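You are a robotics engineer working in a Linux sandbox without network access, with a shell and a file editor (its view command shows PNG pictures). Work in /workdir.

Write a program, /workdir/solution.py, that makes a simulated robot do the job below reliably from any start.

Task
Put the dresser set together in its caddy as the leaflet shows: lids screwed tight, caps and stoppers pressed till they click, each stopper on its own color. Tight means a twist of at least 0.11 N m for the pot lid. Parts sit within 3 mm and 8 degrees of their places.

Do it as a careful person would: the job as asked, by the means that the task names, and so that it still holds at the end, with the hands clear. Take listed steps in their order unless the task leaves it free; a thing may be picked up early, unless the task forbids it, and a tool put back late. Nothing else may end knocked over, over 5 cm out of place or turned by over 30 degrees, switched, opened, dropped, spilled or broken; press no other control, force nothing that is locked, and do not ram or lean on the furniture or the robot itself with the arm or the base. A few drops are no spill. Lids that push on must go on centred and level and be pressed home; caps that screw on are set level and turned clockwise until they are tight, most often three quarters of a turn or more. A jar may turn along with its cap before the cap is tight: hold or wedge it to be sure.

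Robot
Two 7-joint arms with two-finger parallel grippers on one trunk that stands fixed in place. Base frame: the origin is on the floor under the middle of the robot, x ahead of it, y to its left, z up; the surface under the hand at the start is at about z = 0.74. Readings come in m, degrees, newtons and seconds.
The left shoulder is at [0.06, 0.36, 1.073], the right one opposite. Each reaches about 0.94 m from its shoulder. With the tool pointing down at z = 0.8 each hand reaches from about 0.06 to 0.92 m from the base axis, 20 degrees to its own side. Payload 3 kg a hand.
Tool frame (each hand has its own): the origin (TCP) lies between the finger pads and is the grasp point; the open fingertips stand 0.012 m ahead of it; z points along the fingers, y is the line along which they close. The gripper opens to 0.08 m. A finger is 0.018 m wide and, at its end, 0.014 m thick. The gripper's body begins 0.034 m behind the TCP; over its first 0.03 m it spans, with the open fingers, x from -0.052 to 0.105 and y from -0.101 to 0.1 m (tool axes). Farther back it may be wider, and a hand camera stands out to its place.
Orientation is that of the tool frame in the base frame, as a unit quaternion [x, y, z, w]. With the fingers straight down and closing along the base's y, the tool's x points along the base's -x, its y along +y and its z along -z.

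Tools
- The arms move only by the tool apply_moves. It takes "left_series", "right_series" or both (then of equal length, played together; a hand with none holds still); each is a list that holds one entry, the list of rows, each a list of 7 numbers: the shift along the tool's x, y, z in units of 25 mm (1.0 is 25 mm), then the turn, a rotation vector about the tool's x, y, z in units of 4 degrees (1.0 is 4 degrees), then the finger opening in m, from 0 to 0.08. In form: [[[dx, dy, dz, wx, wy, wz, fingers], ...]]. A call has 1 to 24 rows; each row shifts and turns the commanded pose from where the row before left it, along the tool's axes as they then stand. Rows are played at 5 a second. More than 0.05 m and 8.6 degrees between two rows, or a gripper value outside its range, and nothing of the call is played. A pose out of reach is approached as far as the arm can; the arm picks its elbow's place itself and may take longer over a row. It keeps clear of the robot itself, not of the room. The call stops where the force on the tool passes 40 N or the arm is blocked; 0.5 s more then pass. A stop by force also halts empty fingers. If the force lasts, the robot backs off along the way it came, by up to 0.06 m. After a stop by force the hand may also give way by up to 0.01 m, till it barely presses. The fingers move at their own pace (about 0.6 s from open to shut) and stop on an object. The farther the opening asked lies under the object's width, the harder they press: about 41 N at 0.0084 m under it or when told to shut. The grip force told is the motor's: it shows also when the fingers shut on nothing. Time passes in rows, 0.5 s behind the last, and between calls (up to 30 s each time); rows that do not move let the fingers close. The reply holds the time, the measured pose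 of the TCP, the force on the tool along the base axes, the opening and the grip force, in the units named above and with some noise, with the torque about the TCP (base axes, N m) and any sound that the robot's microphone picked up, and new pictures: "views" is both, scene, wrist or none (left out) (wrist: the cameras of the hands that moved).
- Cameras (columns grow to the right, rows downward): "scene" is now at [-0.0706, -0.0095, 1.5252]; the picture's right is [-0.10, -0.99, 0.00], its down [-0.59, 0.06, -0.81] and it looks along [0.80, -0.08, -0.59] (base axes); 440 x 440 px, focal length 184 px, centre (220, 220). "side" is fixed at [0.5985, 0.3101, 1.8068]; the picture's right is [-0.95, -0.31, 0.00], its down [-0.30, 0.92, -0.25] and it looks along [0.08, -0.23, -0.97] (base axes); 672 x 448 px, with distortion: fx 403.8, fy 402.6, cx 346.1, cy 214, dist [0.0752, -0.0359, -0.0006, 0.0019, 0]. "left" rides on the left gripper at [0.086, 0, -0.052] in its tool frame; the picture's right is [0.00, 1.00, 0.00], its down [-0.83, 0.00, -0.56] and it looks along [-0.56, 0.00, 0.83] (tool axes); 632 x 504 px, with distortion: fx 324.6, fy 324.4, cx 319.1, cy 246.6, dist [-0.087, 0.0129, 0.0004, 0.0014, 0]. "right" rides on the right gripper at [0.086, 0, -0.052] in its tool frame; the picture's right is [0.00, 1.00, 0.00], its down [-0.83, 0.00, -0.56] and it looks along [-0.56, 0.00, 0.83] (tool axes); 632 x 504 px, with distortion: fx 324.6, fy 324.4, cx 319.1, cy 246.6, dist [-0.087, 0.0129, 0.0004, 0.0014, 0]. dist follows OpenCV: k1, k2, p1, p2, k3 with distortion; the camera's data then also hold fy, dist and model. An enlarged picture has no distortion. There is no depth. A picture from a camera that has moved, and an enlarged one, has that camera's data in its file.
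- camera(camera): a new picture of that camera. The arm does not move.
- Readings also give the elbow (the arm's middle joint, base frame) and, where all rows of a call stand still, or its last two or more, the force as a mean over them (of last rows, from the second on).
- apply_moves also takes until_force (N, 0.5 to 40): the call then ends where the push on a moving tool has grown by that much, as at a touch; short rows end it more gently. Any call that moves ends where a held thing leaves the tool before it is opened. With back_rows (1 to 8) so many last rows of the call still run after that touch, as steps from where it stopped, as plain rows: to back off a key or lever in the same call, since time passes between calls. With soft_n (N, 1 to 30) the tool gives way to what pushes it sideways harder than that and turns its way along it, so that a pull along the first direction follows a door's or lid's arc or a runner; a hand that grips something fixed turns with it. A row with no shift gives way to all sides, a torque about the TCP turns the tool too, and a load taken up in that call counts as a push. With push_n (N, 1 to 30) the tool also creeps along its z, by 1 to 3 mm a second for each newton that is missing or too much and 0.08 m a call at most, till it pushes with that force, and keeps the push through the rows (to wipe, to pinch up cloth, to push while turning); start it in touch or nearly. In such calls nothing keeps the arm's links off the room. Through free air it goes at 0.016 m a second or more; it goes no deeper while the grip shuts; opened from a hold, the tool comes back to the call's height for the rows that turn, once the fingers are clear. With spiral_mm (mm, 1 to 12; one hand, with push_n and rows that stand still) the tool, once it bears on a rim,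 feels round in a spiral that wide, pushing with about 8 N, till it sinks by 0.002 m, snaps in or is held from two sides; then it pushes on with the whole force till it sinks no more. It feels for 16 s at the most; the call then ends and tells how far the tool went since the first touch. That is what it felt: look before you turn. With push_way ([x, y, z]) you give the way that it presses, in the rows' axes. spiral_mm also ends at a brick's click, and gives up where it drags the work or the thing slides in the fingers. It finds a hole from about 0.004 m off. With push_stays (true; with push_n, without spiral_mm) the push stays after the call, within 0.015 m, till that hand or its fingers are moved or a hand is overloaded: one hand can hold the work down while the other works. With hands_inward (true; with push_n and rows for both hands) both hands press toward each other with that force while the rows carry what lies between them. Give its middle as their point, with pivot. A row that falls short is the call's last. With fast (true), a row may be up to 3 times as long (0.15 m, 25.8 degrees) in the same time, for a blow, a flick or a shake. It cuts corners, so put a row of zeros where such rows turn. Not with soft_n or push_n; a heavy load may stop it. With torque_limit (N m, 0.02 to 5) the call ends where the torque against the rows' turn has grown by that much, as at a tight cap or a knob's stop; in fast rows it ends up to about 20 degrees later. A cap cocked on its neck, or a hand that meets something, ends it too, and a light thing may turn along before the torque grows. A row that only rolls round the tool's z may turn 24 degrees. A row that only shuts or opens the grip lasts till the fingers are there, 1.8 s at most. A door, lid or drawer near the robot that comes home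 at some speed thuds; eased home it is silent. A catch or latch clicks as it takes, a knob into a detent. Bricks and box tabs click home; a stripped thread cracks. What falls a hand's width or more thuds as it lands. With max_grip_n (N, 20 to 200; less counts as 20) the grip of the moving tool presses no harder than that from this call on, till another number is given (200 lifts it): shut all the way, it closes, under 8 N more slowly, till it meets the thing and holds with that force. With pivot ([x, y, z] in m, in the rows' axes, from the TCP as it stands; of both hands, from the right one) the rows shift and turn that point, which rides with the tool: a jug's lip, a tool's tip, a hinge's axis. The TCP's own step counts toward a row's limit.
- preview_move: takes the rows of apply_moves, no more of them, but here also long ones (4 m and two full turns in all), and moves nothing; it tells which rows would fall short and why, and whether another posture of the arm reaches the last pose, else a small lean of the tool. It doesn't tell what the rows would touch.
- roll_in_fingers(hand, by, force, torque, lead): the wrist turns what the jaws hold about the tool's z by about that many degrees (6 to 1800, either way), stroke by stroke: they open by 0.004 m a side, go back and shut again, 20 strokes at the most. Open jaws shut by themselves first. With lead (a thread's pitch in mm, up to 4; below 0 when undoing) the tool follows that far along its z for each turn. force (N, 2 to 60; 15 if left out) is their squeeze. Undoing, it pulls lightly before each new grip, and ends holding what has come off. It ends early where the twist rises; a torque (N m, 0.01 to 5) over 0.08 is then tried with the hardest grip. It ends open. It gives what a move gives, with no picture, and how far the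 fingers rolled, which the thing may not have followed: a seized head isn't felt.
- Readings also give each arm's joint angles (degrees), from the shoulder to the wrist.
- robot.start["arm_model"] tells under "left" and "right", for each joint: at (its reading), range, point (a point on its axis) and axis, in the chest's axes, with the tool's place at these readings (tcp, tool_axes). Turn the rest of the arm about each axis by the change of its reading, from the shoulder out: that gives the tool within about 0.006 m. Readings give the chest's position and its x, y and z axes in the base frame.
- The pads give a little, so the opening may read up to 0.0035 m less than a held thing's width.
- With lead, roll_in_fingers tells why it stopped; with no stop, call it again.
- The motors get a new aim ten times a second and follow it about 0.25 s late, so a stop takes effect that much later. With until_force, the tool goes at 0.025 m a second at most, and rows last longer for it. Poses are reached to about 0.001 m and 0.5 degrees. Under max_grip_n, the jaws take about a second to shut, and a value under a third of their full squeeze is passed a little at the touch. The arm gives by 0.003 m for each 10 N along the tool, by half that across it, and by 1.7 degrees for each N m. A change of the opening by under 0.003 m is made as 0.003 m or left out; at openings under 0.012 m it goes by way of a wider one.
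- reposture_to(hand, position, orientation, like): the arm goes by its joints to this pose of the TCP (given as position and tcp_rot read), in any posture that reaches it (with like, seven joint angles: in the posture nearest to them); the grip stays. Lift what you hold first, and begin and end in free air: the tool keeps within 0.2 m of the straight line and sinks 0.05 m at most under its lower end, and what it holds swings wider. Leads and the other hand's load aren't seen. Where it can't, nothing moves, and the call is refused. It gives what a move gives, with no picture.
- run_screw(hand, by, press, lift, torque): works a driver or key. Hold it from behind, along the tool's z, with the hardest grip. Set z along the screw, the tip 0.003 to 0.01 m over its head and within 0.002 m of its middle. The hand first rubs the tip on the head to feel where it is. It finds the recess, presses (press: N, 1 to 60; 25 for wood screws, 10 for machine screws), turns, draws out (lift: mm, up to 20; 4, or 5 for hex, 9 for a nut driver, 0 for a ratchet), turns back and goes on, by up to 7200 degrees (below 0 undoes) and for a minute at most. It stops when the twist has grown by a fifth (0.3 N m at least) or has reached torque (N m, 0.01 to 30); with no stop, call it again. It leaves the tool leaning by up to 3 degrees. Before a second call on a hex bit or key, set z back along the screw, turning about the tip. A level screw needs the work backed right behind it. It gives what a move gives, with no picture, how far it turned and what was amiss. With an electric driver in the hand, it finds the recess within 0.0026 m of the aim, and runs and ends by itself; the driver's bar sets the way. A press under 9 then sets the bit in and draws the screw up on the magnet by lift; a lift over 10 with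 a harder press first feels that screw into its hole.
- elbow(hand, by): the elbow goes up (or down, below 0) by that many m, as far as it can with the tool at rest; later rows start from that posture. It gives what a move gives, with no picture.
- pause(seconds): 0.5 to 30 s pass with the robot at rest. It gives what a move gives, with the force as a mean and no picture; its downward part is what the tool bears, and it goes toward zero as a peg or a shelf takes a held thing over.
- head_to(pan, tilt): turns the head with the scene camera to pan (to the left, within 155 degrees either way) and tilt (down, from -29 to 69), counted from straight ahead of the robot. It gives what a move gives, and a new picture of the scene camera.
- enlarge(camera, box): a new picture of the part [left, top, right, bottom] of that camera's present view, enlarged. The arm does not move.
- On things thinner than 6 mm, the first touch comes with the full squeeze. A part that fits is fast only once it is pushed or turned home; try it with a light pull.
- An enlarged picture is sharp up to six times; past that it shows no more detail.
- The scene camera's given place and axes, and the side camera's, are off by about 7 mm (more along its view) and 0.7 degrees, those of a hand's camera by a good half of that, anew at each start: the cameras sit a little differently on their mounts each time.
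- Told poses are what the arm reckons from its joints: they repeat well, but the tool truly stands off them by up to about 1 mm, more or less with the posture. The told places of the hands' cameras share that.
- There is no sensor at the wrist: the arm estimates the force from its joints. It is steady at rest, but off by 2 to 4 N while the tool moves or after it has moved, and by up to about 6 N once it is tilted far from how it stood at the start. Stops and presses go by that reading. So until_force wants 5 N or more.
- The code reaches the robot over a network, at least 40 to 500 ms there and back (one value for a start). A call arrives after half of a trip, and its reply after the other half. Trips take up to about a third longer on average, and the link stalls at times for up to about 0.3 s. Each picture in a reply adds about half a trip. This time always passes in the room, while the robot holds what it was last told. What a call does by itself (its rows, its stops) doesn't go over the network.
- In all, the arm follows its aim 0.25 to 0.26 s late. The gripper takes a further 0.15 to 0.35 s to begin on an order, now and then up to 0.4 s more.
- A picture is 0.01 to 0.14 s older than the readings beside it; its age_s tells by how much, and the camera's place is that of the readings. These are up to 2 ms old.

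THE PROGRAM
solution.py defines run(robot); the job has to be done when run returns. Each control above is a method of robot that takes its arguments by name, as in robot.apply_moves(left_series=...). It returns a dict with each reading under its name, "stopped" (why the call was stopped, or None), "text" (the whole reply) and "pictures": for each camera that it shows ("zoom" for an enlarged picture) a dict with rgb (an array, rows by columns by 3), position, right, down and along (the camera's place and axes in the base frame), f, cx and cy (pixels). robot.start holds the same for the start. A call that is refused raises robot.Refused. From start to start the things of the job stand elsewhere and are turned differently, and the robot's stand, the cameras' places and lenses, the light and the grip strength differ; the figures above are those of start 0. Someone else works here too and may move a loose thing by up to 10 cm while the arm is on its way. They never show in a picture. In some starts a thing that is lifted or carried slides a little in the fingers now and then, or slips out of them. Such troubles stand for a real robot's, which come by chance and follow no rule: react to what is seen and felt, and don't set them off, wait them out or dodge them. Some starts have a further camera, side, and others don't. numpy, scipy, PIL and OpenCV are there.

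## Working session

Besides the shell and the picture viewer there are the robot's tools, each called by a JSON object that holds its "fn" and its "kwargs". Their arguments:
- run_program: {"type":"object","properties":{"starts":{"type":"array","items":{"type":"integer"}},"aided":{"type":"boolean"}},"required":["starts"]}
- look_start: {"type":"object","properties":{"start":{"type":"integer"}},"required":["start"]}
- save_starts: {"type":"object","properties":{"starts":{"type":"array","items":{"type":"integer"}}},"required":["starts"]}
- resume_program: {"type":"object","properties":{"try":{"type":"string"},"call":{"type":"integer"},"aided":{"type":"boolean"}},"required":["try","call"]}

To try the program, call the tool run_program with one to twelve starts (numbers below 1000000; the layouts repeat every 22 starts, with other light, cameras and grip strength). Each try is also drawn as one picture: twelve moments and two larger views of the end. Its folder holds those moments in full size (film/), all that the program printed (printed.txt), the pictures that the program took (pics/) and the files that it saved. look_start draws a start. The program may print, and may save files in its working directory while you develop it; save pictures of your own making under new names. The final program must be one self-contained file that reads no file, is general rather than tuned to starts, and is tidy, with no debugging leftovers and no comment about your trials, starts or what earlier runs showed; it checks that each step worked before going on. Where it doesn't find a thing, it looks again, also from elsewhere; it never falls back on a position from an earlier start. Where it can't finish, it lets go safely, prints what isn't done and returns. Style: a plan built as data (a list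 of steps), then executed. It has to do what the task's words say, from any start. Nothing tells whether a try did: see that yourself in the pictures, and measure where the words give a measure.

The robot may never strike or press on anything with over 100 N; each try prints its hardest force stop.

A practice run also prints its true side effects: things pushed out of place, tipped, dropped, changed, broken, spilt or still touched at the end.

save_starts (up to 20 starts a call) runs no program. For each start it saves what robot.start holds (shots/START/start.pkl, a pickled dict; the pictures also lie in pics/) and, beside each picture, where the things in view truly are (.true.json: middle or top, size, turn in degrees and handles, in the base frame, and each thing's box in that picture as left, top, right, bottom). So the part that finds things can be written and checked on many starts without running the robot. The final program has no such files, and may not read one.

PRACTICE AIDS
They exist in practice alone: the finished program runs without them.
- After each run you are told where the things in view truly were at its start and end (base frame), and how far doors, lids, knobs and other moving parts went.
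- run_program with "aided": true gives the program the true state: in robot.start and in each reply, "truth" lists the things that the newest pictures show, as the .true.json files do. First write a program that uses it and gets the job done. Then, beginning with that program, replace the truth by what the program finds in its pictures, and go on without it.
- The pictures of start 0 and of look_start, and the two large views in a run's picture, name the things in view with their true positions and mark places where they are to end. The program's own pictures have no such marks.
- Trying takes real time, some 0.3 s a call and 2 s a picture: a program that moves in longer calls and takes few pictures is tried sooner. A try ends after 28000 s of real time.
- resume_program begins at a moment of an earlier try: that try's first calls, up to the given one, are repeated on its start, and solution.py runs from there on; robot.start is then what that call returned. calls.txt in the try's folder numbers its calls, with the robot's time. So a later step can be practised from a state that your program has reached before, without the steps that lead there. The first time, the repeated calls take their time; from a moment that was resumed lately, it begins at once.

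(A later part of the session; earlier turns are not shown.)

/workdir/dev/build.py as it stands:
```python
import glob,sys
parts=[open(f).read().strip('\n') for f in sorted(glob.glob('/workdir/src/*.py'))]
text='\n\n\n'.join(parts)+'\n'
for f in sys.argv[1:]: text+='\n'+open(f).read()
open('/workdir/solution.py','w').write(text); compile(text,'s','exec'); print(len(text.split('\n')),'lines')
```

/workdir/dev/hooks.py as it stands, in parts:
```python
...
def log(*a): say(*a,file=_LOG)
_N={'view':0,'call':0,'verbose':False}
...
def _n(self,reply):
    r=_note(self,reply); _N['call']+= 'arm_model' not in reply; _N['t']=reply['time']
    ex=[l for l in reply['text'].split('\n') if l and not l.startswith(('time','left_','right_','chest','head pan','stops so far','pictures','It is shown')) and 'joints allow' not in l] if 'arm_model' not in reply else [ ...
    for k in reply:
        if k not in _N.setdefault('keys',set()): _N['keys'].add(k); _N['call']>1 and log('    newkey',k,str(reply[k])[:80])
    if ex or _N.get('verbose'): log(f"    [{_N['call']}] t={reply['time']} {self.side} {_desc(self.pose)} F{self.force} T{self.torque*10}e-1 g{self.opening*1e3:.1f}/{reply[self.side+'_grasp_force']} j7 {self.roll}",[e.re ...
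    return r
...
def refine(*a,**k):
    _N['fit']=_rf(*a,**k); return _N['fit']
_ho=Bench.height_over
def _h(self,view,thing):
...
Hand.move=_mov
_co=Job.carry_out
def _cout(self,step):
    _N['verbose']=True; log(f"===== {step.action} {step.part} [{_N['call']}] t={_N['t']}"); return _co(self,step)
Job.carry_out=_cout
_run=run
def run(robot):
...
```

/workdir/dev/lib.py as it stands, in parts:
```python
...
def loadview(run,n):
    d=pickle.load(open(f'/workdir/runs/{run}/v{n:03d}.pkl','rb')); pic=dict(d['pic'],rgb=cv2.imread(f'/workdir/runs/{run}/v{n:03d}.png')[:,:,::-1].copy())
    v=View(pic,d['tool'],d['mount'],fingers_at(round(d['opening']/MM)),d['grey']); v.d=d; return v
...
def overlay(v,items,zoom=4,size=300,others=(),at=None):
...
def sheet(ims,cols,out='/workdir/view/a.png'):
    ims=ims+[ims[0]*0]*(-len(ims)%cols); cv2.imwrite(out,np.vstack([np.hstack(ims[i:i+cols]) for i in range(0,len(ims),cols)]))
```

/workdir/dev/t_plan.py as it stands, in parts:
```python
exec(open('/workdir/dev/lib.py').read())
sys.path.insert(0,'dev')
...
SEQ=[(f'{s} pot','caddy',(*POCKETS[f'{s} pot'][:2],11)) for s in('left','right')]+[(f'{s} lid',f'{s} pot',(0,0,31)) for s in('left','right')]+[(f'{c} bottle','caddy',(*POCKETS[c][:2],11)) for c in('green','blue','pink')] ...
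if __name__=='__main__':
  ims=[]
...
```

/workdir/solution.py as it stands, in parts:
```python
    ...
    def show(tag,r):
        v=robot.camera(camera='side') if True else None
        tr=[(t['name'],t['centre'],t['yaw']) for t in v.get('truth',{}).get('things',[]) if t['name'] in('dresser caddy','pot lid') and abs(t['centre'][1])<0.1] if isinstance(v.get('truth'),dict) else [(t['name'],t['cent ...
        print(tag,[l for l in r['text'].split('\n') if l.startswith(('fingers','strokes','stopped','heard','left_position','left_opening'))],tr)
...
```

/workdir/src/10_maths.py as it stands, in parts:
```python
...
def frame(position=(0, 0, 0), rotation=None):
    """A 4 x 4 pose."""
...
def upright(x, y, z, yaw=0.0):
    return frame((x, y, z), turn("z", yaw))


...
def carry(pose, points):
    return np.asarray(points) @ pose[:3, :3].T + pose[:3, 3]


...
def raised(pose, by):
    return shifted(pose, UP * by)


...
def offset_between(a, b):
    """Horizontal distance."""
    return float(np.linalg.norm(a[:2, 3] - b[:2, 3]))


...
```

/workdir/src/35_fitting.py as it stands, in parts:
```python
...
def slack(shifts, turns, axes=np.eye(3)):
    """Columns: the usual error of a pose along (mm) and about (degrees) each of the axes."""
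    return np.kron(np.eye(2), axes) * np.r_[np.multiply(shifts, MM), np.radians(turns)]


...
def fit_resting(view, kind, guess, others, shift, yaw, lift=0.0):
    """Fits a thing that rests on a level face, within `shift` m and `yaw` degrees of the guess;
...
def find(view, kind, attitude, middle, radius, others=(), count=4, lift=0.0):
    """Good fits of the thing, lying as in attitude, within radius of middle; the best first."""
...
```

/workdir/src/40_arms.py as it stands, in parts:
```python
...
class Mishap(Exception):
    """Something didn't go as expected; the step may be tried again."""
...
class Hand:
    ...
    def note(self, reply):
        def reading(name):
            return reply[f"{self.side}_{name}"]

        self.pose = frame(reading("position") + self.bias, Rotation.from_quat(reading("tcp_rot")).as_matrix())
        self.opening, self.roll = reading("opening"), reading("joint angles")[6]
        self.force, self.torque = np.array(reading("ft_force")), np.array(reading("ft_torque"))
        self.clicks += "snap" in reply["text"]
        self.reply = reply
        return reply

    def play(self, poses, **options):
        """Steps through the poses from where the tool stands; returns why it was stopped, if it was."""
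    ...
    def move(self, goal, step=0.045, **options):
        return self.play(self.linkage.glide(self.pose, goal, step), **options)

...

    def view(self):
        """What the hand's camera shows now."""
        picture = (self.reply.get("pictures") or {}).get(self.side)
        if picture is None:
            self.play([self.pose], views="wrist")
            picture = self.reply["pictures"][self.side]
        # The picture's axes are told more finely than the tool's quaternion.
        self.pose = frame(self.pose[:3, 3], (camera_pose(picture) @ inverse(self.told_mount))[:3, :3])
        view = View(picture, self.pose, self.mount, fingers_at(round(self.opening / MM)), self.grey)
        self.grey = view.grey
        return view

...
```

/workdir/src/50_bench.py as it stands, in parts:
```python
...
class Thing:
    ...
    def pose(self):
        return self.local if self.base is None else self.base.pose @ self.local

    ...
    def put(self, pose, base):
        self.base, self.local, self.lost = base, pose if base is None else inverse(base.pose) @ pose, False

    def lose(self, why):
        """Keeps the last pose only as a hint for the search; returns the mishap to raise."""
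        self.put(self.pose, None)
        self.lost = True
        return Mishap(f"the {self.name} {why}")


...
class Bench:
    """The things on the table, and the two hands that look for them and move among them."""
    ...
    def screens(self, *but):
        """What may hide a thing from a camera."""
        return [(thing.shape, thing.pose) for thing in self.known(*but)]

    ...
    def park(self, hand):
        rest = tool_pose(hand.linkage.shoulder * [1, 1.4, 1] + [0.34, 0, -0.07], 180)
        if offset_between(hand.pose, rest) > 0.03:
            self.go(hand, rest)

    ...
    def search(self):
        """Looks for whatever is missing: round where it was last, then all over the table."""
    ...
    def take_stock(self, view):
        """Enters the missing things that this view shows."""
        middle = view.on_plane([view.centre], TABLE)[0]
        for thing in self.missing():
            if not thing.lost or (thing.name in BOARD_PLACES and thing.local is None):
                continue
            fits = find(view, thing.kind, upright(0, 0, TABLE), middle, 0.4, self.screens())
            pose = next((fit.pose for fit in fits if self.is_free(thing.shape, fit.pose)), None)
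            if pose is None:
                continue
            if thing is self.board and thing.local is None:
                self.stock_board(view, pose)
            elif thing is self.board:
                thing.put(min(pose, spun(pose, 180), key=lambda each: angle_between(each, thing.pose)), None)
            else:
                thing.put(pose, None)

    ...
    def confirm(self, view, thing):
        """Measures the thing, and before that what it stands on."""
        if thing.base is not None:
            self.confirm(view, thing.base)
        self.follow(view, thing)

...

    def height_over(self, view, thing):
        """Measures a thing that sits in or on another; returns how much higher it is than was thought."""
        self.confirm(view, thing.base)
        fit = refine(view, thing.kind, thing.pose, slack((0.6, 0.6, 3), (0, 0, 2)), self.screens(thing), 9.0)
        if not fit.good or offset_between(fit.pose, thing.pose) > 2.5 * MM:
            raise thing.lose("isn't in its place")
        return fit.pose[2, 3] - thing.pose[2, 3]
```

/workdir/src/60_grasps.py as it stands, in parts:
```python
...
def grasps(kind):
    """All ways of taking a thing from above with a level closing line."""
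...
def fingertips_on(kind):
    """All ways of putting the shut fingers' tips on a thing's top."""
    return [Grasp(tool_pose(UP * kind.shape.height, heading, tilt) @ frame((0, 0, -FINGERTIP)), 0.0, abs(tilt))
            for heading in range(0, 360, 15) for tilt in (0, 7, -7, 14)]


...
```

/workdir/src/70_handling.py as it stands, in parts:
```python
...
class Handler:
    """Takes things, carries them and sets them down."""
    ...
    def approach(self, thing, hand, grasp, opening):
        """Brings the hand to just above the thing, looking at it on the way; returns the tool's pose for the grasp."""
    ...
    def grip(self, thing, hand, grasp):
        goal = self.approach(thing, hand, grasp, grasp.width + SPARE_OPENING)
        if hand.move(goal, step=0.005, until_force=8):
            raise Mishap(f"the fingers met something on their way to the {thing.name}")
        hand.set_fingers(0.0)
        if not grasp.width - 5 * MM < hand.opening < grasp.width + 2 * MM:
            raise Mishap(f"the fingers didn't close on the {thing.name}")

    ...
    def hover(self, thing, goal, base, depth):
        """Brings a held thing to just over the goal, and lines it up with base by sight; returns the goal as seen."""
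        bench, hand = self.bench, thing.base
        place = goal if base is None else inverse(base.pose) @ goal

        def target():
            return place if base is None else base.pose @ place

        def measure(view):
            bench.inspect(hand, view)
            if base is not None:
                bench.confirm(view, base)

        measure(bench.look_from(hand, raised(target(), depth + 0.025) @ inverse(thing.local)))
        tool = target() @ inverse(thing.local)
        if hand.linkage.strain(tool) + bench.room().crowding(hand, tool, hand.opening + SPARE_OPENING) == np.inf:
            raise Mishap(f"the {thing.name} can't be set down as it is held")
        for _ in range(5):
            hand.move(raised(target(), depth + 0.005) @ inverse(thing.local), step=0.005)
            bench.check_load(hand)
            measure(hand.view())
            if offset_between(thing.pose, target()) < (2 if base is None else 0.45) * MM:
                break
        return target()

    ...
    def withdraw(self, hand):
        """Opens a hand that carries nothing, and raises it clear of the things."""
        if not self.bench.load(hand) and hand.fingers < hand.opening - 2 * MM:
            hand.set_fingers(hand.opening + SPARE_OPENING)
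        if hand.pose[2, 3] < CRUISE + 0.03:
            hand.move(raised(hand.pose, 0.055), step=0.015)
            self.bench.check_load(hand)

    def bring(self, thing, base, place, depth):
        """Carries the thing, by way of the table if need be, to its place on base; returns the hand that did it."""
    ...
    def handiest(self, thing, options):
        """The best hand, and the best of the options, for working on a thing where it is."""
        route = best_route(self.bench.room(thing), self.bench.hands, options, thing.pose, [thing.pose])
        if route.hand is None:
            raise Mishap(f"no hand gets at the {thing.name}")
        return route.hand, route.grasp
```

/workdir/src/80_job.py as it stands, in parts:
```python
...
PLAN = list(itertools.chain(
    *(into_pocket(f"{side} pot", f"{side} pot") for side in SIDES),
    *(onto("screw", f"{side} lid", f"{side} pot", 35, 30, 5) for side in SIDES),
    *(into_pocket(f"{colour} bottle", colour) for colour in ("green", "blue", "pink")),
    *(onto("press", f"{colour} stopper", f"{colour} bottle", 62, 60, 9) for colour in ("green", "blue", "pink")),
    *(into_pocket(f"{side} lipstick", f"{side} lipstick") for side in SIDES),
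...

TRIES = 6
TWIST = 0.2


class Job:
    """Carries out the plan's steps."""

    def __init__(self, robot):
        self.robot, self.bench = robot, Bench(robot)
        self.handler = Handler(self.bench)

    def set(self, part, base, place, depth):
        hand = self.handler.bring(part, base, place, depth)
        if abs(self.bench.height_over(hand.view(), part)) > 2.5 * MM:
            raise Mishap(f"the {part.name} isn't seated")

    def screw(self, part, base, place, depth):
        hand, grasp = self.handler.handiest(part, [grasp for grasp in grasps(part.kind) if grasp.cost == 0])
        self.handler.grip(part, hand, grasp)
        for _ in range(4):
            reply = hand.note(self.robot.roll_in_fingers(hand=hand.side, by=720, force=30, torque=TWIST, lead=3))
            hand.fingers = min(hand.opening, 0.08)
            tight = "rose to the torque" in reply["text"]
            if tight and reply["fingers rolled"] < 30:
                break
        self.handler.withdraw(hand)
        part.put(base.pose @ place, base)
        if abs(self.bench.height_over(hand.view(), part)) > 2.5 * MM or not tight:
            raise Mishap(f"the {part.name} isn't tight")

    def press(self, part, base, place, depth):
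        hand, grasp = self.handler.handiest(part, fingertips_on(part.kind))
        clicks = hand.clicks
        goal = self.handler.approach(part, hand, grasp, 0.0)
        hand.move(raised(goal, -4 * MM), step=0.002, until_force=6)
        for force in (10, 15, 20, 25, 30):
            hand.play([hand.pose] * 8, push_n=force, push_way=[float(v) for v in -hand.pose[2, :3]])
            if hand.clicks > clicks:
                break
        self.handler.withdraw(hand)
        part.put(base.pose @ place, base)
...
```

```bash
cd /workdir && python - <<'EOF'
p='src/40_arms.py'; s=open(p).read()
s=s.replace('''self.clicks += "snap" in reply["text"]''','''self.clicks += "snap" in reply.get("heard", "")''')
s=s.replace('''    def view(self):''','''    def push(self, force):
        """Presses straight down with that force for a moment."""
        self.play([self.pose] * 8, push_n=force, push_way=[float(v) for v in -self.pose[2, :3]])

    def screw(self, degrees, torque):
        """Turns what is between the fingers clockwise; returns whether it was the torque that ended it."""
        self.note(self.robot.roll_in_fingers(hand=self.side, by=degrees, force=30, torque=torque, lead=3))
        self.fingers = min(self.opening, 0.08)
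        return "rose to the torque" in self.reply["text"]

    def view(self):''')
open(p,'w').write(s)

p='src/50_bench.py'; s=open(p).read()
s=s.replace('''        self.put(self.pose, None)
        self.lost = True
''','''        if isinstance(self.base, Hand):
            self.put(self.pose, None)
        self.lost = True
''')
s=s.replace('''            fits = find(view, thing.kind, upright(0, 0, TABLE), middle, 0.4, self.screens())
''','''            if thing.base is not None and thing.base.known:
                fit = fit_resting(view, thing.kind, thing.pose, self.screens(), 5 * MM, 5, lift=2)
                if fit.good and fit.seen > 0.45:
                    thing.put(fit.pose, thing.base)
                    continue
            fits = find(view, thing.kind, upright(0, 0, TABLE), middle, 0.4, self.screens())
''')
a=s.index("    def height_over(")
s=s[:a]+'''    def check_seat(self, view, thing):
        """Makes sure that a thing sits in or on its base as deep as it is thought to."""
        self.confirm(view, thing.base)
        fit = refine(view, thing.kind, thing.pose, slack((0.6, 0.6, 3), (0, 0, 2)), self.screens(thing), 9.0)
        if not fit.good or offset_between(fit.pose, thing.pose) > 2.5 * MM:
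            raise thing.lose("isn't in its place")
        if abs(fit.pose[2, 3] - thing.pose[2, 3]) > 2.5 * MM:
            thing.put(fit.pose, thing.base)
            raise Mishap(f"the {thing.name} isn't seated")
'''
open(p,'w').write(s)

p='src/70_handling.py'; s=open(p).read()
s=s.replace("for _ in range(5):","for _ in range(3):").replace("else 0.45) * MM","else 0.6) * MM")
open(p,'w').write(s)

p='src/80_job.py'; s=open(p).read()
a=s.index("TRIES = 6")
s=s[:a]+'''TRIES = 6
TWIST = 0.2


class Job:
    """Carries out the plan's steps. Each action raises a Mishap unless its check shows that it worked."""

    def __init__(self, robot):
        self.robot, self.bench = robot, Bench(robot)
        self.handler = Handler(self.bench)
        self.done, self.clicked = set(), set()

    def set(self, part, base, place, depth):
        self.clicked.discard(part)
        clicks = {hand: hand.clicks for hand in self.bench.hands}
        hand = self.handler.bring(part, base, place, depth)
        if hand.clicks > clicks[hand]:
            self.clicked.add(part)
        self.bench.check_seat(hand.view(), part)

    def screw(self, part, base, place, _):
        hand, grasp = self.handler.handiest(part, [grasp for grasp in grasps(part.kind) if grasp.cost == 0])
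        self.handler.grip(part, hand, grasp)
        hand.screw(720, 0.08)
        # Short turns from here on, so that the caddy can't be swung round.
        tight = any(hand.screw(25, TWIST) for _ in range(3)) and hand.screw(15, TWIST)
        self.handler.withdraw(hand)
        part.put(base.pose @ place, base)
        self.bench.check_seat(hand.view(), part)
        if not tight:
            raise Mishap(f"the {part.name} isn't tight")

    def press(self, part, base, place, _):
        hand, grasp = self.handler.handiest(part, fingertips_on(part.kind))
        goal, clicks = self.handler.approach(part, hand, grasp, 0.0), hand.clicks
        hand.move(raised(goal, -4 * MM), step=0.002, until_force=6)
        for force in (12, 18, 24, 30):
            hand.push(force)
            if hand.clicks > clicks:
                self.clicked.add(part)
                break
        self.handler.withdraw(hand)
        part.put(base.pose @ place, base)
        self.bench.check_seat(hand.view(), part)
        if part not in self.clicked:
            raise Mishap(f"the {part.name} didn't click")

    def pending(self):
        """The steps still to do, among them those of a part that has left its place."""
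        things = self.bench.things
        self.done = {step for step in self.done if things[step.part].base is things[step.base]}
        return [step for step in PLAN if step not in self.done]

    def next_step(self):
        self.bench.search()
        step, things = self.pending()[0], self.bench.things
        action = getattr(self, step.action)
        action(things[step.part], things[step.base], frame(np.multiply(step.place, MM)), step.depth * MM)
        self.done.add(step)

    def attempt(self, work):
        """Does the work, and after a mishap gets the hands clear and tries again."""
        for tries_left in reversed(range(TRIES)):
            try:
                return work()
            except (Mishap, self.robot.Refused):
                if not tries_left:
                    raise
            for hand in self.bench.hands:
                with contextlib.suppress(Mishap):
                    self.handler.withdraw(hand)

    def finish(self):
        for hand in self.bench.hands:
            self.bench.park(hand)


def run(robot):
    job = Job(robot)
    try:
        job.attempt(job.bench.survey)
        while job.pending():
            job.attempt(job.next_step)
    except (Mishap, robot.Refused) as trouble:
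        print(f"Stopped: {trouble}")
    job.finish()
    for step in job.pending():
        print(f"Not done: {step.action} the {step.part}")
'''
open(p,'w').write(s)

p='dev/hooks.py'; s=open(p).read()
s=s.replace("Bench.height_over","Bench.check_seat")
s=s.replace('''_co=Job.carry_out
def _cout(self,step):
    _N['verbose']=True; log(f"===== {step.action} {step.part} [{_N['call']}] t={_N['t']}"); return _co(self,step)
Job.carry_out=_cout
''','''def _wrap(name):
    f=getattr(Job,name)
    def g(self,part,*a):
        _N['verbose']=True; log(f"===== {name} {part.name} [{_N['call']}] t={_N['t']}"); return f(self,part,*a)
    setattr(Job,name,g)
for _x in ('set','screw','press'): _wrap(_x)
''')
s=s.replace('''    for k in reply:
        if k not in _N.setdefault('keys',set()): _N['keys'].add(k); _N['call']>1 and log('    newkey',k,str(reply[k])[:80])
''','')
open(p,'w').write(s)
EOF
cat > dev/sum.py <<'EOF'
import sys,glob,re,os
for d in sorted(sum((glob.glob(f'/workdir/runs/{a}*') for a in sys.argv[1:]),[])):
    if not os.path.exists(d+'/log.txt'): continue
    L=open(d+'/log.txt').read().split('\n'); print('##',os.path.basename(d),open(d+'/printed.txt').read().strip().replace('\n','; ')[:200])
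    snaps=[];rolls=[];step='';lean=[]
    for l in L:
        if l.startswith('====='): step=l[6:].split(' [')[0]
        if 'MISHAP' in l or 'SLID' in l: print('  ',step,'|',l.strip()[:150])
        if 'heard' in l:
            if 'snap' in l: snaps.append(step[0]+re.search(r'F\[.*?(-?[\d.]+) *\]',l).group(1))
            else: print('  ',step,'|',l.strip()[:12],l[l.index('heard'):][:80])
        if 'fingers rolled' in l: rolls.append(re.search(r'rolled: (-?\d+)',l).group(1)+('t' if 'rose' in l else '?' if 'stopped' in l else ''))
        if 'ROUTE' in l and 'last False' in l: lean.append(step[4:])
        if l.startswith('END'): print('  ',l,'snaps',*snaps,'rolls',*rolls,'relays',lean)
EOF
python dev/build.py dev/hooks.py
```

```text
1590 lines
```

{"fn": "run_program", "kwargs": {"starts": [0,1,2,3,4,5]}}

```text
start 0: the program ran to its end; ended at 799 s after 315 calls; force stops 0; side effects: none; picture: runs/012_start0/film.png
truly, at the start (base frame, m): dresser caddy middle [0.76, 0.01, 0.764], turned -116.0 degrees; scent bottle middle [0.871, 0.32, 0.775], turned -114.0 degrees; scent bottle middle [0.944, 0.306, 0.775], turned -93.0 degrees; scent bottle middle [0.796, 0.234, 0.775], turned -78.0 degrees; cream pot middle [0.604, 0.21, 0.76], turned -81.0 degrees; open lipstick middle [0.748, -0.301, 0.773], turned -117.0 degrees; cream pot middle [0.694, 0.342, 0.76], turned -74.0 degrees; open lipstick middle [0.728, -0.34, 0.773], turned -117.0 degrees; bottle stopper middle [0.642, -0.378, 0.765], turned -117.0 degrees; bottle stopper middle [0.687, -0.288, 0.765], turned -117.0 degrees; bottle stopper middle [0.665, -0.333, 0.765], turned -117.0 degrees; pot lid middle [0.744, -0.189, 0.748], turned -62.0 degrees; lipstick cap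 middle [0.709, -0.38, 0.763], turned -117.0 degrees; pot lid middle [0.859, -0.305, 0.748], turned -85.0 degrees; lipstick cap middle [0.689, -0.419, 0.763], turned -117.0 degrees; stopper board middle [0.692, -0.346, 0.748], turned -117.0 degrees
truly, at the end (base frame, m): dresser caddy middle [0.76, 0.011, 0.764], turned -116.0 degrees; scent bottle middle [0.827, 0.073, 0.783], turned -116.0 degrees; scent bottle middle [0.789, -0.003, 0.783], turned -74.0 degrees; scent bottle middle [0.753, -0.08, 0.783], turned -116.0 degrees; cream pot middle [0.767, 0.109, 0.768], turned -26.0 degrees; open lipstick middle [0.738, 0.046, 0.777], turned -86.0 degrees; cream pot middle [0.687, -0.056, 0.768], turned -114.0 degrees; open lipstick middle [0.718, 0.007, 0.777], turned -102.0 degrees; bottle stopper middle [0.827, 0.073, 0.828], turned -72.0 degrees; bottle stopper middle [0.789, -0.003, 0.828], turned -41.0 degrees; bottle stopper middle [0.753, -0.08, 0.828], turned -100.0 degrees; pot lid middle [0.687, -0.056, 0.787], turned 125.0 degrees; lipstick cap middle [0.738, 0.046, 0.795], turned -26.0 degrees; pot lid middle [0.767, 0.109, 0.787], turned 159.0 degrees; lipstick cap middle [0.718, 0.007, 0.795], turned -86.0 degrees; stopper board middle [0.692, -0.347, 0.748], turned -117.0 degrees

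start 1: the program ran to its end; ended at 631 s after 236 calls; force stops 0; side effects: ds stopper green is still touched; picture: runs/012_start1/film.png
truly, at the start (base frame, m): dresser caddy middle [0.814, -0.038, 0.764], turned -91.0 degrees; scent bottle middle [0.766, 0.32, 0.775], turned -106.0 degrees; scent bottle middle [0.763, 0.417, 0.775], turned -83.0 degrees; scent bottle middle [0.796, 0.209, 0.775], turned -127.0 degrees; cream pot middle [0.609, 0.2, 0.76], turned -123.0 degrees; open lipstick middle [0.738, -0.272, 0.773], turned -109.0 degrees; cream pot middle [0.58, 0.28, 0.76], turned -97.0 degrees; open lipstick middle [0.724, -0.314, 0.773], turned -109.0 degrees; bottle stopper middle [0.644, -0.363, 0.765], turned -109.0 degrees; bottle stopper middle [0.676, -0.268, 0.765], turned -109.0 degrees; bottle stopper middle [0.66, -0.316, 0.765], turned -109.0 degrees; pot lid middle [0.818, -0.235, 0.748], turned -103.0 degrees; lipstick cap middle [0.71, -0.356, 0.763], turned -109.0 degrees; pot lid middle [0.833, -0.311, 0.748], turned -107.0 degrees; lipstick cap middle [0.696, -0.397, 0.763], turned -109.0 degrees
truly, at the end (base frame, m): dresser caddy middle [0.813, -0.039, 0.764], turned -92.0 degrees; scent bottle middle [0.849, 0.045, 0.783], turned 178.0 degrees; scent bottle middle [0.846, -0.039, 0.783], turned -85.0 degrees; scent bottle middle [0.844, -0.125, 0.783], turned -92.0 degrees; cream pot middle [0.78, 0.054, 0.768], turned -91.0 degrees; open lipstick middle [0.738, -0.272, 0.773], turned -109.0 degrees; cream pot middle [0.774, -0.13, 0.768], turned -92.0 degrees; open lipstick middle [0.724, -0.314, 0.773], turned -109.0 degrees; bottle stopper middle [0.644, -0.363, 0.765], turned -109.0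 degrees; bottle stopper middle [0.676, -0.268, 0.765], turned -109.0 degrees; bottle stopper middle [0.402, -0.504, 0.991], turned -149.0 degrees; pot lid middle [0.774, -0.13, 0.787], turned 91.0 degrees; lipstick cap middle [0.71, -0.356, 0.763], turned -109.0 degrees; pot lid middle [0.78, 0.054, 0.787], turned 147.0 degrees; lipstick cap middle [0.696, -0.397, 0.763], turned -109.0 degrees; stopper board middle [0.688, -0.325, 0.748], turned -109.0 degrees
Stopped: the green stopper stuck on its way down
Not done: set the green stopper
Not done: press the green stopper
Not done: set the blue stopper
Not done: press the blue stopper
Not done: set the pink stopper
Not done: press the pink stopper
Not done: set the left lipstick
Not done: set the right lipstick
Not done: set the left cap
Not done: press the left cap
Not done: set the right cap
Not done: press the right cap

start 2: the program ran to its end; ended at 1072 s after 360 calls; force stops 0; side effects: ds cover1 on the floor; picture: runs/012_start2/film.png
truly, at the start (base frame, m): dresser caddy middle [0.749, -0.018, 0.764], turned -99.0 degrees; scent bottle middle [0.864, 0.18, 0.775], turned -109.0 degrees; scent bottle middle [0.895, 0.34, 0.775], turned -70.0 degrees; scent bottle middle [0.792, 0.214, 0.775], turned -61.0 degrees; cream pot middle [0.724, 0.226, 0.76], turned -107.0 degrees; open lipstick middle [0.674, -0.248, 0.773], turned -81.0 degrees; cream pot middle [0.743, 0.36, 0.76], turned -75.0 degrees; open lipstick middle [0.681, -0.292, 0.773], turned -81.0 degrees; bottle stopper middle [0.633, -0.372, 0.765], turned -81.0 degrees; bottle stopper middle [0.617, -0.273, 0.765], turned -81.0 degrees; bottle stopper middle [0.625, -0.323, 0.765], turned -81.0 degrees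; pot lid middle [0.811, -0.275, 0.748], turned -87.0 degrees; lipstick cap middle [0.688, -0.335, 0.763], turned -81.0 degrees; pot lid middle [0.79, -0.373, 0.748], turned -124.0 degrees; lipstick cap middle [0.695, -0.379, 0.763], turned -81.0 degrees; stopper board middle [0.655, -0.318, 0.748], turned -81.0 degrees
truly, at the end (base frame, m): dresser caddy middle [0.749, -0.018, 0.764], turned -99.0 degrees; scent bottle middle [0.797, 0.061, 0.783], turned -100.0 degrees; scent bottle middle [0.782, -0.023, 0.783], turned -109.0 degrees; scent bottle middle [0.769, -0.107, 0.783], turned -99.0 degrees; cream pot middle [0.699, -0.103, 0.768], turned -100.0 degrees; open lipstick middle [0.718, 0.009, 0.777], turned -67.0 degrees; cream pot middle [0.729, 0.079, 0.768], turned 172.0 degrees; open lipstick middle [0.711, -0.034, 0.777], turned -53.0 degrees; bottle stopper middle [0.797, 0.061, 0.828], turned 6.0 degrees; bottle stopper middle [0.782, -0.023, 0.828], turned 141.0 degrees; bottle stopper middle [0.769, -0.107, 0.828], turned -71.0 degrees; pot lid middle [0.729, 0.079, 0.787], turned 114.0 degrees; lipstick cap middle [0.718, 0.009, 0.795], turned -38.0 degrees; pot lid middle [0.699, -0.103, 0.787], turned 76.0 degrees; lipstick cap middle [0.201, -0.363, 0.011], turned 44.0 degrees; stopper board middle [0.655, -0.318, 0.748], turned -81.0 degrees
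Stopped: the right cap isn't where it was
Not done: set the right cap
Not done: press the right cap

start 3: the program ran to its end; ended at 865 s after 347 calls; force stops 0; side effects: none; picture: runs/012_start3/film.png
truly, at the start (base frame, m): dresser caddy middle [0.807, -0.029, 0.764], turned -85.0 degrees; scent bottle middle [0.836, 0.256, 0.775], turned -58.0 degrees; scent bottle middle [0.763, 0.419, 0.775], turned -93.0 degrees; scent bottle middle [0.744, 0.226, 0.775], turned -97.0 degrees; cream pot middle [0.631, 0.159, 0.76], turned -94.0 degrees; open lipstick middle [0.726, -0.258, 0.773], turned -97.0 degrees; cream pot middle [0.668, 0.299, 0.76], turned -99.0 degrees; open lipstick middle [0.72, -0.301, 0.773], turned -97.0 degrees; bottle stopper middle [0.651, -0.365, 0.765], turned -97.0 degrees; bottle stopper middle [0.664, -0.266, 0.765], turned -97.0 degrees; bottle stopper middle [0.658, -0.315, 0.765], turned -97.0 degrees; pot lid middle [0.838, -0.273, 0.748], turned -113.0 degrees; lipstick cap middle [0.715, -0.345, 0.763], turned -97.0 degrees; pot lid middle [0.917, -0.236, 0.748], turned -88.0 degrees; lipstick cap middle [0.709, -0.388, 0.763], turned -97.0 degrees; stopper board middle [0.688, -0.319, 0.748], turned -97.0 degrees
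truly, at the end (base frame, m): dresser caddy middle [0.807, -0.029, 0.764], turned -85.0 degrees; scent bottle middle [0.833, 0.058, 0.783], turned -85.0 degrees; scent bottle middle [0.84, -0.026, 0.783], turned -177.0 degrees; scent bottle middle [0.848, -0.111, 0.783], turned -85.0 degrees; cream pot middle [0.763, 0.06, 0.768], turned -84.0 degrees; open lipstick middle [0.769, -0.01, 0.777], turned -40.0 degrees; cream pot middle [0.779, -0.124, 0.768], turned -174.0 degrees; open lipstick middle [0.774, -0.054, 0.777], turned -72.0 degrees; bottle stopper middle [0.833, 0.058, 0.828], turned -23.0 degrees; bottle stopper middle [0.84, -0.026, 0.828], turned -26.0 degrees; bottle stopper middle [0.848, -0.111, 0.828], turned 32.0 degrees; pot lid middle [0.763, 0.06, 0.787], turned 121.0 degrees; lipstick cap middle [0.769, -0.01, 0.795], turned -24.0 degrees; pot lid middle [0.779, -0.124, 0.787], turned 96.0 degrees; lipstick cap middle [0.774, -0.054, 0.795], turned -100.0 degrees; stopper board middle [0.688, -0.319, 0.748], turned -97.0 degrees

start 4: the program ran to its end; ended at 826 s after 302 calls; force stops 0; side effects: none; picture: runs/012_start4/film.png
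truly, at the start (base frame, m): dresser caddy middle [0.732, -0.02, 0.764], turned -110.0 degrees; scent bottle middle [0.78, 0.278, 0.775], turned -82.0 degrees; scent bottle middle [0.936, 0.279, 0.775], turned -92.0 degrees; scent bottle middle [0.914, 0.165, 0.775], turned -128.0 degrees; cream pot middle [0.696, 0.178, 0.76], turned -109.0 degrees; open lipstick middle [0.653, -0.266, 0.773], turned -72.0 degrees; cream pot middle [0.604, 0.305, 0.76], turned -68.0 degrees; open lipstick middle [0.667, -0.307, 0.773], turned -72.0 degrees; bottle stopper middle [0.633, -0.395, 0.765], turned -72.0 degrees; bottle stopper middle [0.601, -0.3, 0.765], turned -72.0 degrees; bottle stopper middle [0.617, -0.347, 0.765], turned -72.0 degrees; pot lid middle [0.893, -0.242, 0.748], turned -72.0 degrees; lipstick cap middle [0.681, -0.349, 0.763], turned -72.0 degrees; pot lid middle [0.813, -0.251, 0.748], turned -77.0 degrees; lipstick cap middle [0.695, -0.391, 0.763], turned -72.0 degrees; stopper board middle [0.645, -0.338, 0.748], turned -72.0 degrees
truly, at the end (base frame, m): dresser caddy middle [0.732, -0.02, 0.764], turned -110.0 degrees; scent bottle middle [0.793, 0.049, 0.783], turned -20.0 degrees; scent bottle middle [0.764, -0.031, 0.783], turned -68.0 degrees; scent bottle middle [0.734, -0.11, 0.783], turned -110.0 degrees; cream pot middle [0.73, 0.079, 0.768], turned -109.0 degrees; open lipstick middle [0.707, 0.013, 0.777], turned -51.0 degrees; cream pot middle [0.667, -0.093, 0.768], turned -111.0 degrees; open lipstick middle [0.691, -0.028, 0.777], turned -51.0 degrees; bottle stopper middle [0.793, 0.049, 0.828], turned 40.0 degrees; bottle stopper middle [0.764, -0.031, 0.828], turned -51.0 degrees; bottle stopper middle [0.734, -0.11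, 0.828], turned -50.0 degrees; pot lid middle [0.73, 0.079, 0.787], turned 120.0 degrees; lipstick cap middle [0.707, 0.013, 0.795], turned -36.0 degrees; pot lid middle [0.667, -0.093, 0.787], turned 111.0 degrees; lipstick cap middle [0.691, -0.028, 0.795], turned -35.0 degrees; stopper board middle [0.645, -0.338, 0.748], turned -72.0 degrees

start 5: the program ran to its end; ended at 901 s after 322 calls; force stops 0; side effects: none; picture: runs/012_start5/film.png
truly, at the start (base frame, m): dresser caddy middle [0.775, 0.019, 0.764], turned -79.0 degrees; scent bottle middle [0.805, 0.328, 0.775], turned -53.0 degrees; scent bottle middle [0.902, 0.369, 0.775], turned -74.0 degrees; scent bottle middle [0.807, 0.211, 0.775], turned -98.0 degrees; cream pot middle [0.64, 0.23, 0.76], turned -92.0 degrees; open lipstick middle [0.698, -0.229, 0.773], turned -98.0 degrees; cream pot middle [0.571, 0.323, 0.76], turned -92.0 degrees; open lipstick middle [0.691, -0.272, 0.773], turned -98.0 degrees; bottle stopper middle [0.622, -0.335, 0.765], turned -98.0 degrees; bottle stopper middle [0.636, -0.236, 0.765], turned -98.0 degrees; bottle stopper middle [0.629, -0.286, 0.765], turned -98.0 degrees; pot lid middle [0.799, -0.216, 0.748], turned -60.0 degrees; lipstick cap middle [0.685, -0.316, 0.763], turned -98.0 degrees; pot lid middle [0.85, -0.315, 0.748], turned -97.0 degrees; lipstick cap middle [0.679, -0.359, 0.763], turned -98.0 degrees; stopper board middle [0.658, -0.29, 0.748], turned -98.0 degrees
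truly, at the end (base frame, m): dresser caddy middle [0.776, 0.019, 0.764], turned -79.0 degrees; scent bottle middle [0.791, 0.109, 0.783], turned -79.0 degrees; scent bottle middle [0.809, 0.026, 0.783], turned -92.0 degrees; scent bottle middle [0.825, -0.058, 0.783], turned -79.0 degrees; cream pot middle [0.722, 0.102, 0.768], turned -77.0 degrees; open lipstick middle [0.736, 0.033, 0.777], turned -125.0 degrees; cream pot middle [0.759, -0.078, 0.768], turned -78.0 degrees; open lipstick middle [0.745, -0.009, 0.777], turned -64.0 degrees; bottle stopper middle [0.791, 0.109, 0.828], turned -50.0 degrees; bottle stopper middle [0.809, 0.026, 0.828], turned -79.0 degrees; bottle stopper middle [0.825, -0.058, 0.828], turned 38.0 degrees; pot lid middle [0.759, -0.078, 0.787], turned 133.0 degrees; lipstick cap middle [0.736, 0.033, 0.795], turned -49.0 degrees; pot lid middle [0.722, 0.102, 0.787], turned 111.0 degrees; lipstick cap middle [0.745, -0.009, 0.795], turned -47.0 degrees; stopper board middle [0.658, -0.29, 0.748], turned -98.0 degrees
```

```bash
cd /workdir; python dev/sum.py 012
```

```text
## 012_start0 
   press right cap | MISHAP [302] v118 the right cap isn't where it was
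   END 315 calls 122 views t 799.1 snaps p29.3 p18. p12.5 p16.6 p18.8 rolls 483t 10t 1t 498t 9t 2t relays ['pink stopper']
## 012_start1 Stopped: the green stopper stuck on its way down; Not done: set the green stopper; Not done: press the green stopper; Not done: set the blue stopper; Not done: press the blue stopper; Not done: set th
   set green stopper | held d=[ 1.64  0.15 -1.18] rot=[-0.01 -4.18  0.  ] -> (843.8,-124.6,844.4|27.9,4.3) seen 0.68 edges 0.84 paint 0.43 SLID
   set green stopper | held d=[ 0.71  0.16 -0.69] rot=[ 0.03 -4.55  0.01] -> (840.4,-125.1,824.0|27.9,4.7) seen 0.66 edges 0.81 paint 0.40 SLID
   set green stopper | MISHAP [201] v76 the green stopper stuck on its way down
   set green stopper | MISHAP [208] v79 the green stopper stuck on its way down
   set green stopper | MISHAP [215] v82 the green stopper stuck on its way down
   set green stopper | held d=[ 1.16  0.26 -2.11] rot=[  0.09 -12.92   0.05] -> (838.1,-124.6,846.1|12.7,12.9) seen 0.66 edges 0.80 paint 0.55 SLID
   set green stopper | MISHAP [220] v84 the green stopper stuck on its way down
   set green stopper | MISHAP [229] v88 the green stopper stuck on its way down
   set green stopper | MISHAP [234] v90 the green stopper stuck on its way down
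   END 236 calls 90 views t 631.4 snaps rolls 508t 9t 2t 503t 10t 1t relays ['right pot', 'green bottle', 'blue bottle']
## 012_start2 Stopped: the right cap isn't where it was; Not done: set the right cap; Not done: press the right cap
    | MISHAP [35] v26 the left camera couldn't be calibrated
   set left pot | MISHAP [62] v41 the left pot can't be set down as it is held
   set left pot | held d=[-0.09 -0.04  4.93] rot=[ 0.25 -1.02 -0.23] -> (728.8,78.3,783.1|-98.7,1.1) seen 0.85 edges 0.92 paint 0.02 SLID
   set right cap | MISHAP [315] v131 the right cap isn't in its place
   set right cap | MISHAP [319] v133 the right cap isn't where it was
   set right cap | MISHAP [345] v147 the right cap isn't where it was
   set right cap | MISHAP [350] v150 the right cap isn't where it was
   set right cap | [354] t=1053 heard: thud']
   set right cap | MISHAP [354] v153 the right cap isn't where it was
   set right cap | MISHAP [359] v156 the right cap isn't where it was
   END 360 calls 156 views t 1071.7 snaps p24.5 p17.8 p23.3 p29.8 rolls 499t 10t 2t 505t 10t 1t relays []
## 012_start3 
   set right lid | MISHAP [97] v42 the right lid isn't where it was
   set blue stopper | held d=[ 3.78 -0.07 -3.27] rot=[-0.01 -5.45 -0.01] -> (839.2,-26.3,848.8|-24.9,5.5) seen 0.63 edges 0.76 paint 0.14 SLID
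   set blue stopper | held d=[-3.88  0.05  2.62] rot=[0.02 4.46 0.01] -> (839.3,-26.3,819.9|-25.5,4.5) seen 0.63 edges 0.80 paint 0.18 SLID
   press right cap | MISHAP [336] v130 the right cap isn't where it was
   END 347 calls 134 views t 864.8 snaps p23. p23.6 p17.8 p17.6 p16.1 rolls 508t 10t 2t 493t 10t 2t relays ['right pot', 'green bottle', 'pink stopper']
## 012_start4 
   set left cap | held d=[-3.24 -0.2   2.85] rot=[ 0.26  3.52 -0.01] -> (709.2,10.9,809.7|-35.6,3.5) seen 0.64 edges 0.82 paint 0.98 SLID
   END 302 calls 115 views t 825.8 snaps p11.3 p18.6 p18.6 p24.1 p29.5 rolls 503t 10t 2t 524t 10t 2t relays []
## 012_start5 
   END 322 calls 120 views t 900.9 snaps p18.1 p23.9 p17.7 p11.2 p17.6 rolls 503t 15t 2t 520t 8t 1t relays ['green bottle', 'pink stopper']
```

```bash
cd /workdir && awk '/===== set green stopper/,/END/' runs/012_start1/log.txt | grep -E "ROUTE|held|LOWERED|view|follow green|MISHAP" | head -42 | cut -c1-170; cat > dev/show.py <<'EOF'
exec(open('/workdir/dev/lib.py').read())
# usage: show.py run  n:name[,name] ...   overlays the state saved with the NEXT view if name ends with +
KINDS={'caddy':CADDY,'board':BOARD,'pot':POT,'lid':LID,'lipstick':LIPSTICK,'cap':CAP}
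def kind_of(n): return KINDS.get(n.split()[-1]) or (BOTTLES if 'bottle' in n else STOPPERS)[n.split()[0]]
if __name__=='__main__':
    run=sys.argv[1]; ims=[]; zoom=float(os.environ.get('Z',3))
    for a in sys.argv[2:]:
        n,names=a.split(':'); v=loadview(run,int(n)); st=v.d['state']
        items=[(kind_of(x).shape,st[x][0]) for x in names.split(',')]
        if os.environ.get('G'): v.rgb=(255*(v.rgb/255.)**float(os.environ['G'])).astype(np.uint8)
        if os.environ.get('RAW'): im=overlay(v,[],zoom,400,at=carry(items[0][1],items[0][0].middle))
        else: im=overlay(v,items,zoom,400)
        cv2.putText(im,a,(3,14),0,.5,(0,255,255)); ims.append(im)
    sheet(ims,min(3,len(ims)))
EOF
python dev/show.py 012_start1 "73:green stopper" "74:green stopper,green bottle" "75:green stopper,green bottle" "76:green stopper,green bottle" "78:green stopper,green bottle" "84:green stopper,green bottle"
```

```text
  ROUTE green stopper right cost 2.7 h 30 w 21.6 pick (658.6,-315.6,775.0|-138.7,166.0) place (843.1,-124.8,839.9|-2.0,166.0) last True 0.6s
    view 71 right call 188 t=555.3 tool (658.3,-315.3,874.0|-138.6,165.8)
      follow green stopper d=[-0.18  0.2   0.  ] -> (659.0,-316.0,744.7|-108.8,0.0) seen 0.84 edges 0.77 paint 0.83
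    view 72 right call 190 t=558.1 tool (659.0,-315.6,806.1|-138.7,166.1)
      follow green stopper d=[ 0.05 -0.16  0.  ] -> (659.1,-316.1,744.8|-108.7,0.0) seen 0.75 edges 0.91 paint 0.83
    view 73 right call 194 t=568.2 tool (843.7,-124.4,872.9|-2.1,166.4)
      held d=[ 1.64  0.15 -1.18] rot=[-0.01 -4.18  0.  ] -> (843.8,-124.6,844.4|27.9,4.3) seen 0.68 edges 0.84 paint 0.43 SLID
      follow green bottle d=[-0.31  0.62  0.  ] -> (841.4,-125.3,746.8|87.6,0.0) seen 0.79 edges 0.67 paint 0.36
    view 74 right call 196 t=571.0 tool (839.4,-124.6,851.5|-2.0,162.3)
      held d=[ 0.71  0.16 -0.69] rot=[ 0.03 -4.55  0.01] -> (840.4,-125.1,824.0|27.9,4.7) seen 0.66 edges 0.81 paint 0.40 SLID
      follow green bottle d=[-0.28 -0.07  0.  ] -> (841.6,-125.3,746.7|87.7,0.0) seen 0.73 edges 0.83 paint 0.30
    view 75 right call 198 t=573.0 tool (838.7,-125.1,849.7|-2.3,157.5)
      held d=[ 1.77 -0.17 -1.49] rot=[-0.03 -0.25 -0.02] -> (843.0,-125.6,824.5|27.5,0.3) seen 0.66 edges 0.81 paint 0.36 
      follow green bottle d=[0.07 0.   0.  ] -> (841.7,-125.4,746.9|88.1,0.0) seen 0.66 edges 0.85 paint 0.29
    view 76 right call 200 t=575.1 tool (837.0,-124.8,848.3|-2.0,157.6)
      held d=[ 0.12 -0.02 -0.09] rot=[-0.02 -0.13 -0.01] -> (841.3,-125.0,823.2|28.0,0.4) seen 0.66 edges 0.77 paint 0.43 
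      follow green bottle d=[0.02 0.02 0.  ] -> (841.8,-125.4,746.9|88.2,0.0) seen 0.68 edges 0.89 paint 0.31
  LOWERED green stopper d=[-0.14  0.51  5.34] F=[0.6 1.7 1. ] touch
  MISHAP [201] v76 the green stopper stuck on its way down
  ROUTE green stopper right cost 0.3 h 25 w 21.1 pick (837.2,-124.5,893.4|-2.0,157.0) place (837.5,-123.9,834.0|-16.7,157.2) last True 0.0s
    view 77 right call 203 t=580.6 tool (837.6,-124.8,868.6|-16.2,157.1)
      held d=[-1.84  0.17  1.22] rot=[ 0.08 -1.17  0.03] -> (840.3,-125.9,841.7|13.7,1.1) seen 0.66 edges 0.86 paint 0.49 
      follow green bottle d=[1.17 0.23 0.  ] -> (842.9,-125.1,746.8|87.6,0.0) seen 0.78 edges 0.87 paint 0.36
    view 78 right call 205 t=583.3 tool (839.7,-123.2,849.8|-17.4,155.9)
      held d=[ 1.23 -0.2  -1.03] rot=[-0.1   0.39 -0.05] -> (843.7,-124.8,824.4|12.4,0.6) seen 0.65 edges 0.81 paint 0.51 
      follow green bottle d=[-0.05 -0.02  0.  ] -> (842.9,-124.9,746.9|87.1,0.0) seen 0.67 edges 0.92 paint 0.32
    view 79 right call 207 t=585.3 tool (838.9,-123.3,848.8|-17.5,156.6)
      held d=[ 0.12 -0.01 -0.07] rot=[-0.08 -0.03 -0.04] -> (842.7,-124.7,823.5|12.3,0.3) seen 0.66 edges 0.81 paint 0.46 
      follow green bottle d=[0.02 0.02 0.  ] -> (843.0,-125.0,746.9|87.3,0.0) seen 0.68 edges 0.89 paint 0.27
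  LOWERED green stopper d=[-0.1  -0.8   4.99] F=[ 1.6  0.9 -0.3] touch
  MISHAP [208] v79 the green stopper stuck on its way down
  ROUTE green stopper right cost 0.2 h 25 w 21.1 pick (839.0,-124.4,893.8|-18.0,156.4) place (839.1,-123.6,834.2|-17.6,156.4) last True 0.0s
    view 80 right call 210 t=590.7 tool (838.9,-123.3,868.0|-17.8,156.6)
      held d=[-2.26  0.26  1.72] rot=[ 0.18 -0.88  0.07] -> (841.1,-124.1,840.2|12.4,1.2) seen 0.66 edges 0.88 paint 0.49 
      follow green bottle d=[-0.47 -0.65  0.  ] -> (842.4,-125.7,746.9|87.6,0.0) seen 0.76 edges 0.91 paint 0.34
    view 81 right call 212 t=593.4 tool (839.7,-124.2,850.9|-17.0,155.3)
      held d=[ 1.76 -0.21 -1.52] rot=[-0.1   0.37 -0.05] -> (843.5,-125.6,825.3|12.9,0.6) seen 0.66 edges 0.77 paint 0.50 
      follow green bottle d=[ 0.   -0.11  0.  ] -> (842.4,-125.7,746.8|87.2,0.0) seen 0.67 edges 0.89 paint 0.30
    view 82 right call 214 t=595.4 tool (838.9,-124.4,848.3|-17.4,155.8)
      held d=[ 0.06  0.   -0.02] rot=[-0.08 -0.04 -0.03] -> (842.5,-125.9,822.7|12.3,0.4) seen 0.66 edges 0.78 paint 0.50 
      follow green bottle d=[0.05 0.03 0.  ] -> (842.5,-125.9,746.9|87.2,0.0) seen 0.67 edges 0.92 paint 0.30
  LOWERED green stopper d=[-0.1   0.57  4.49] F=[2.  1.3 0.6] touch
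```

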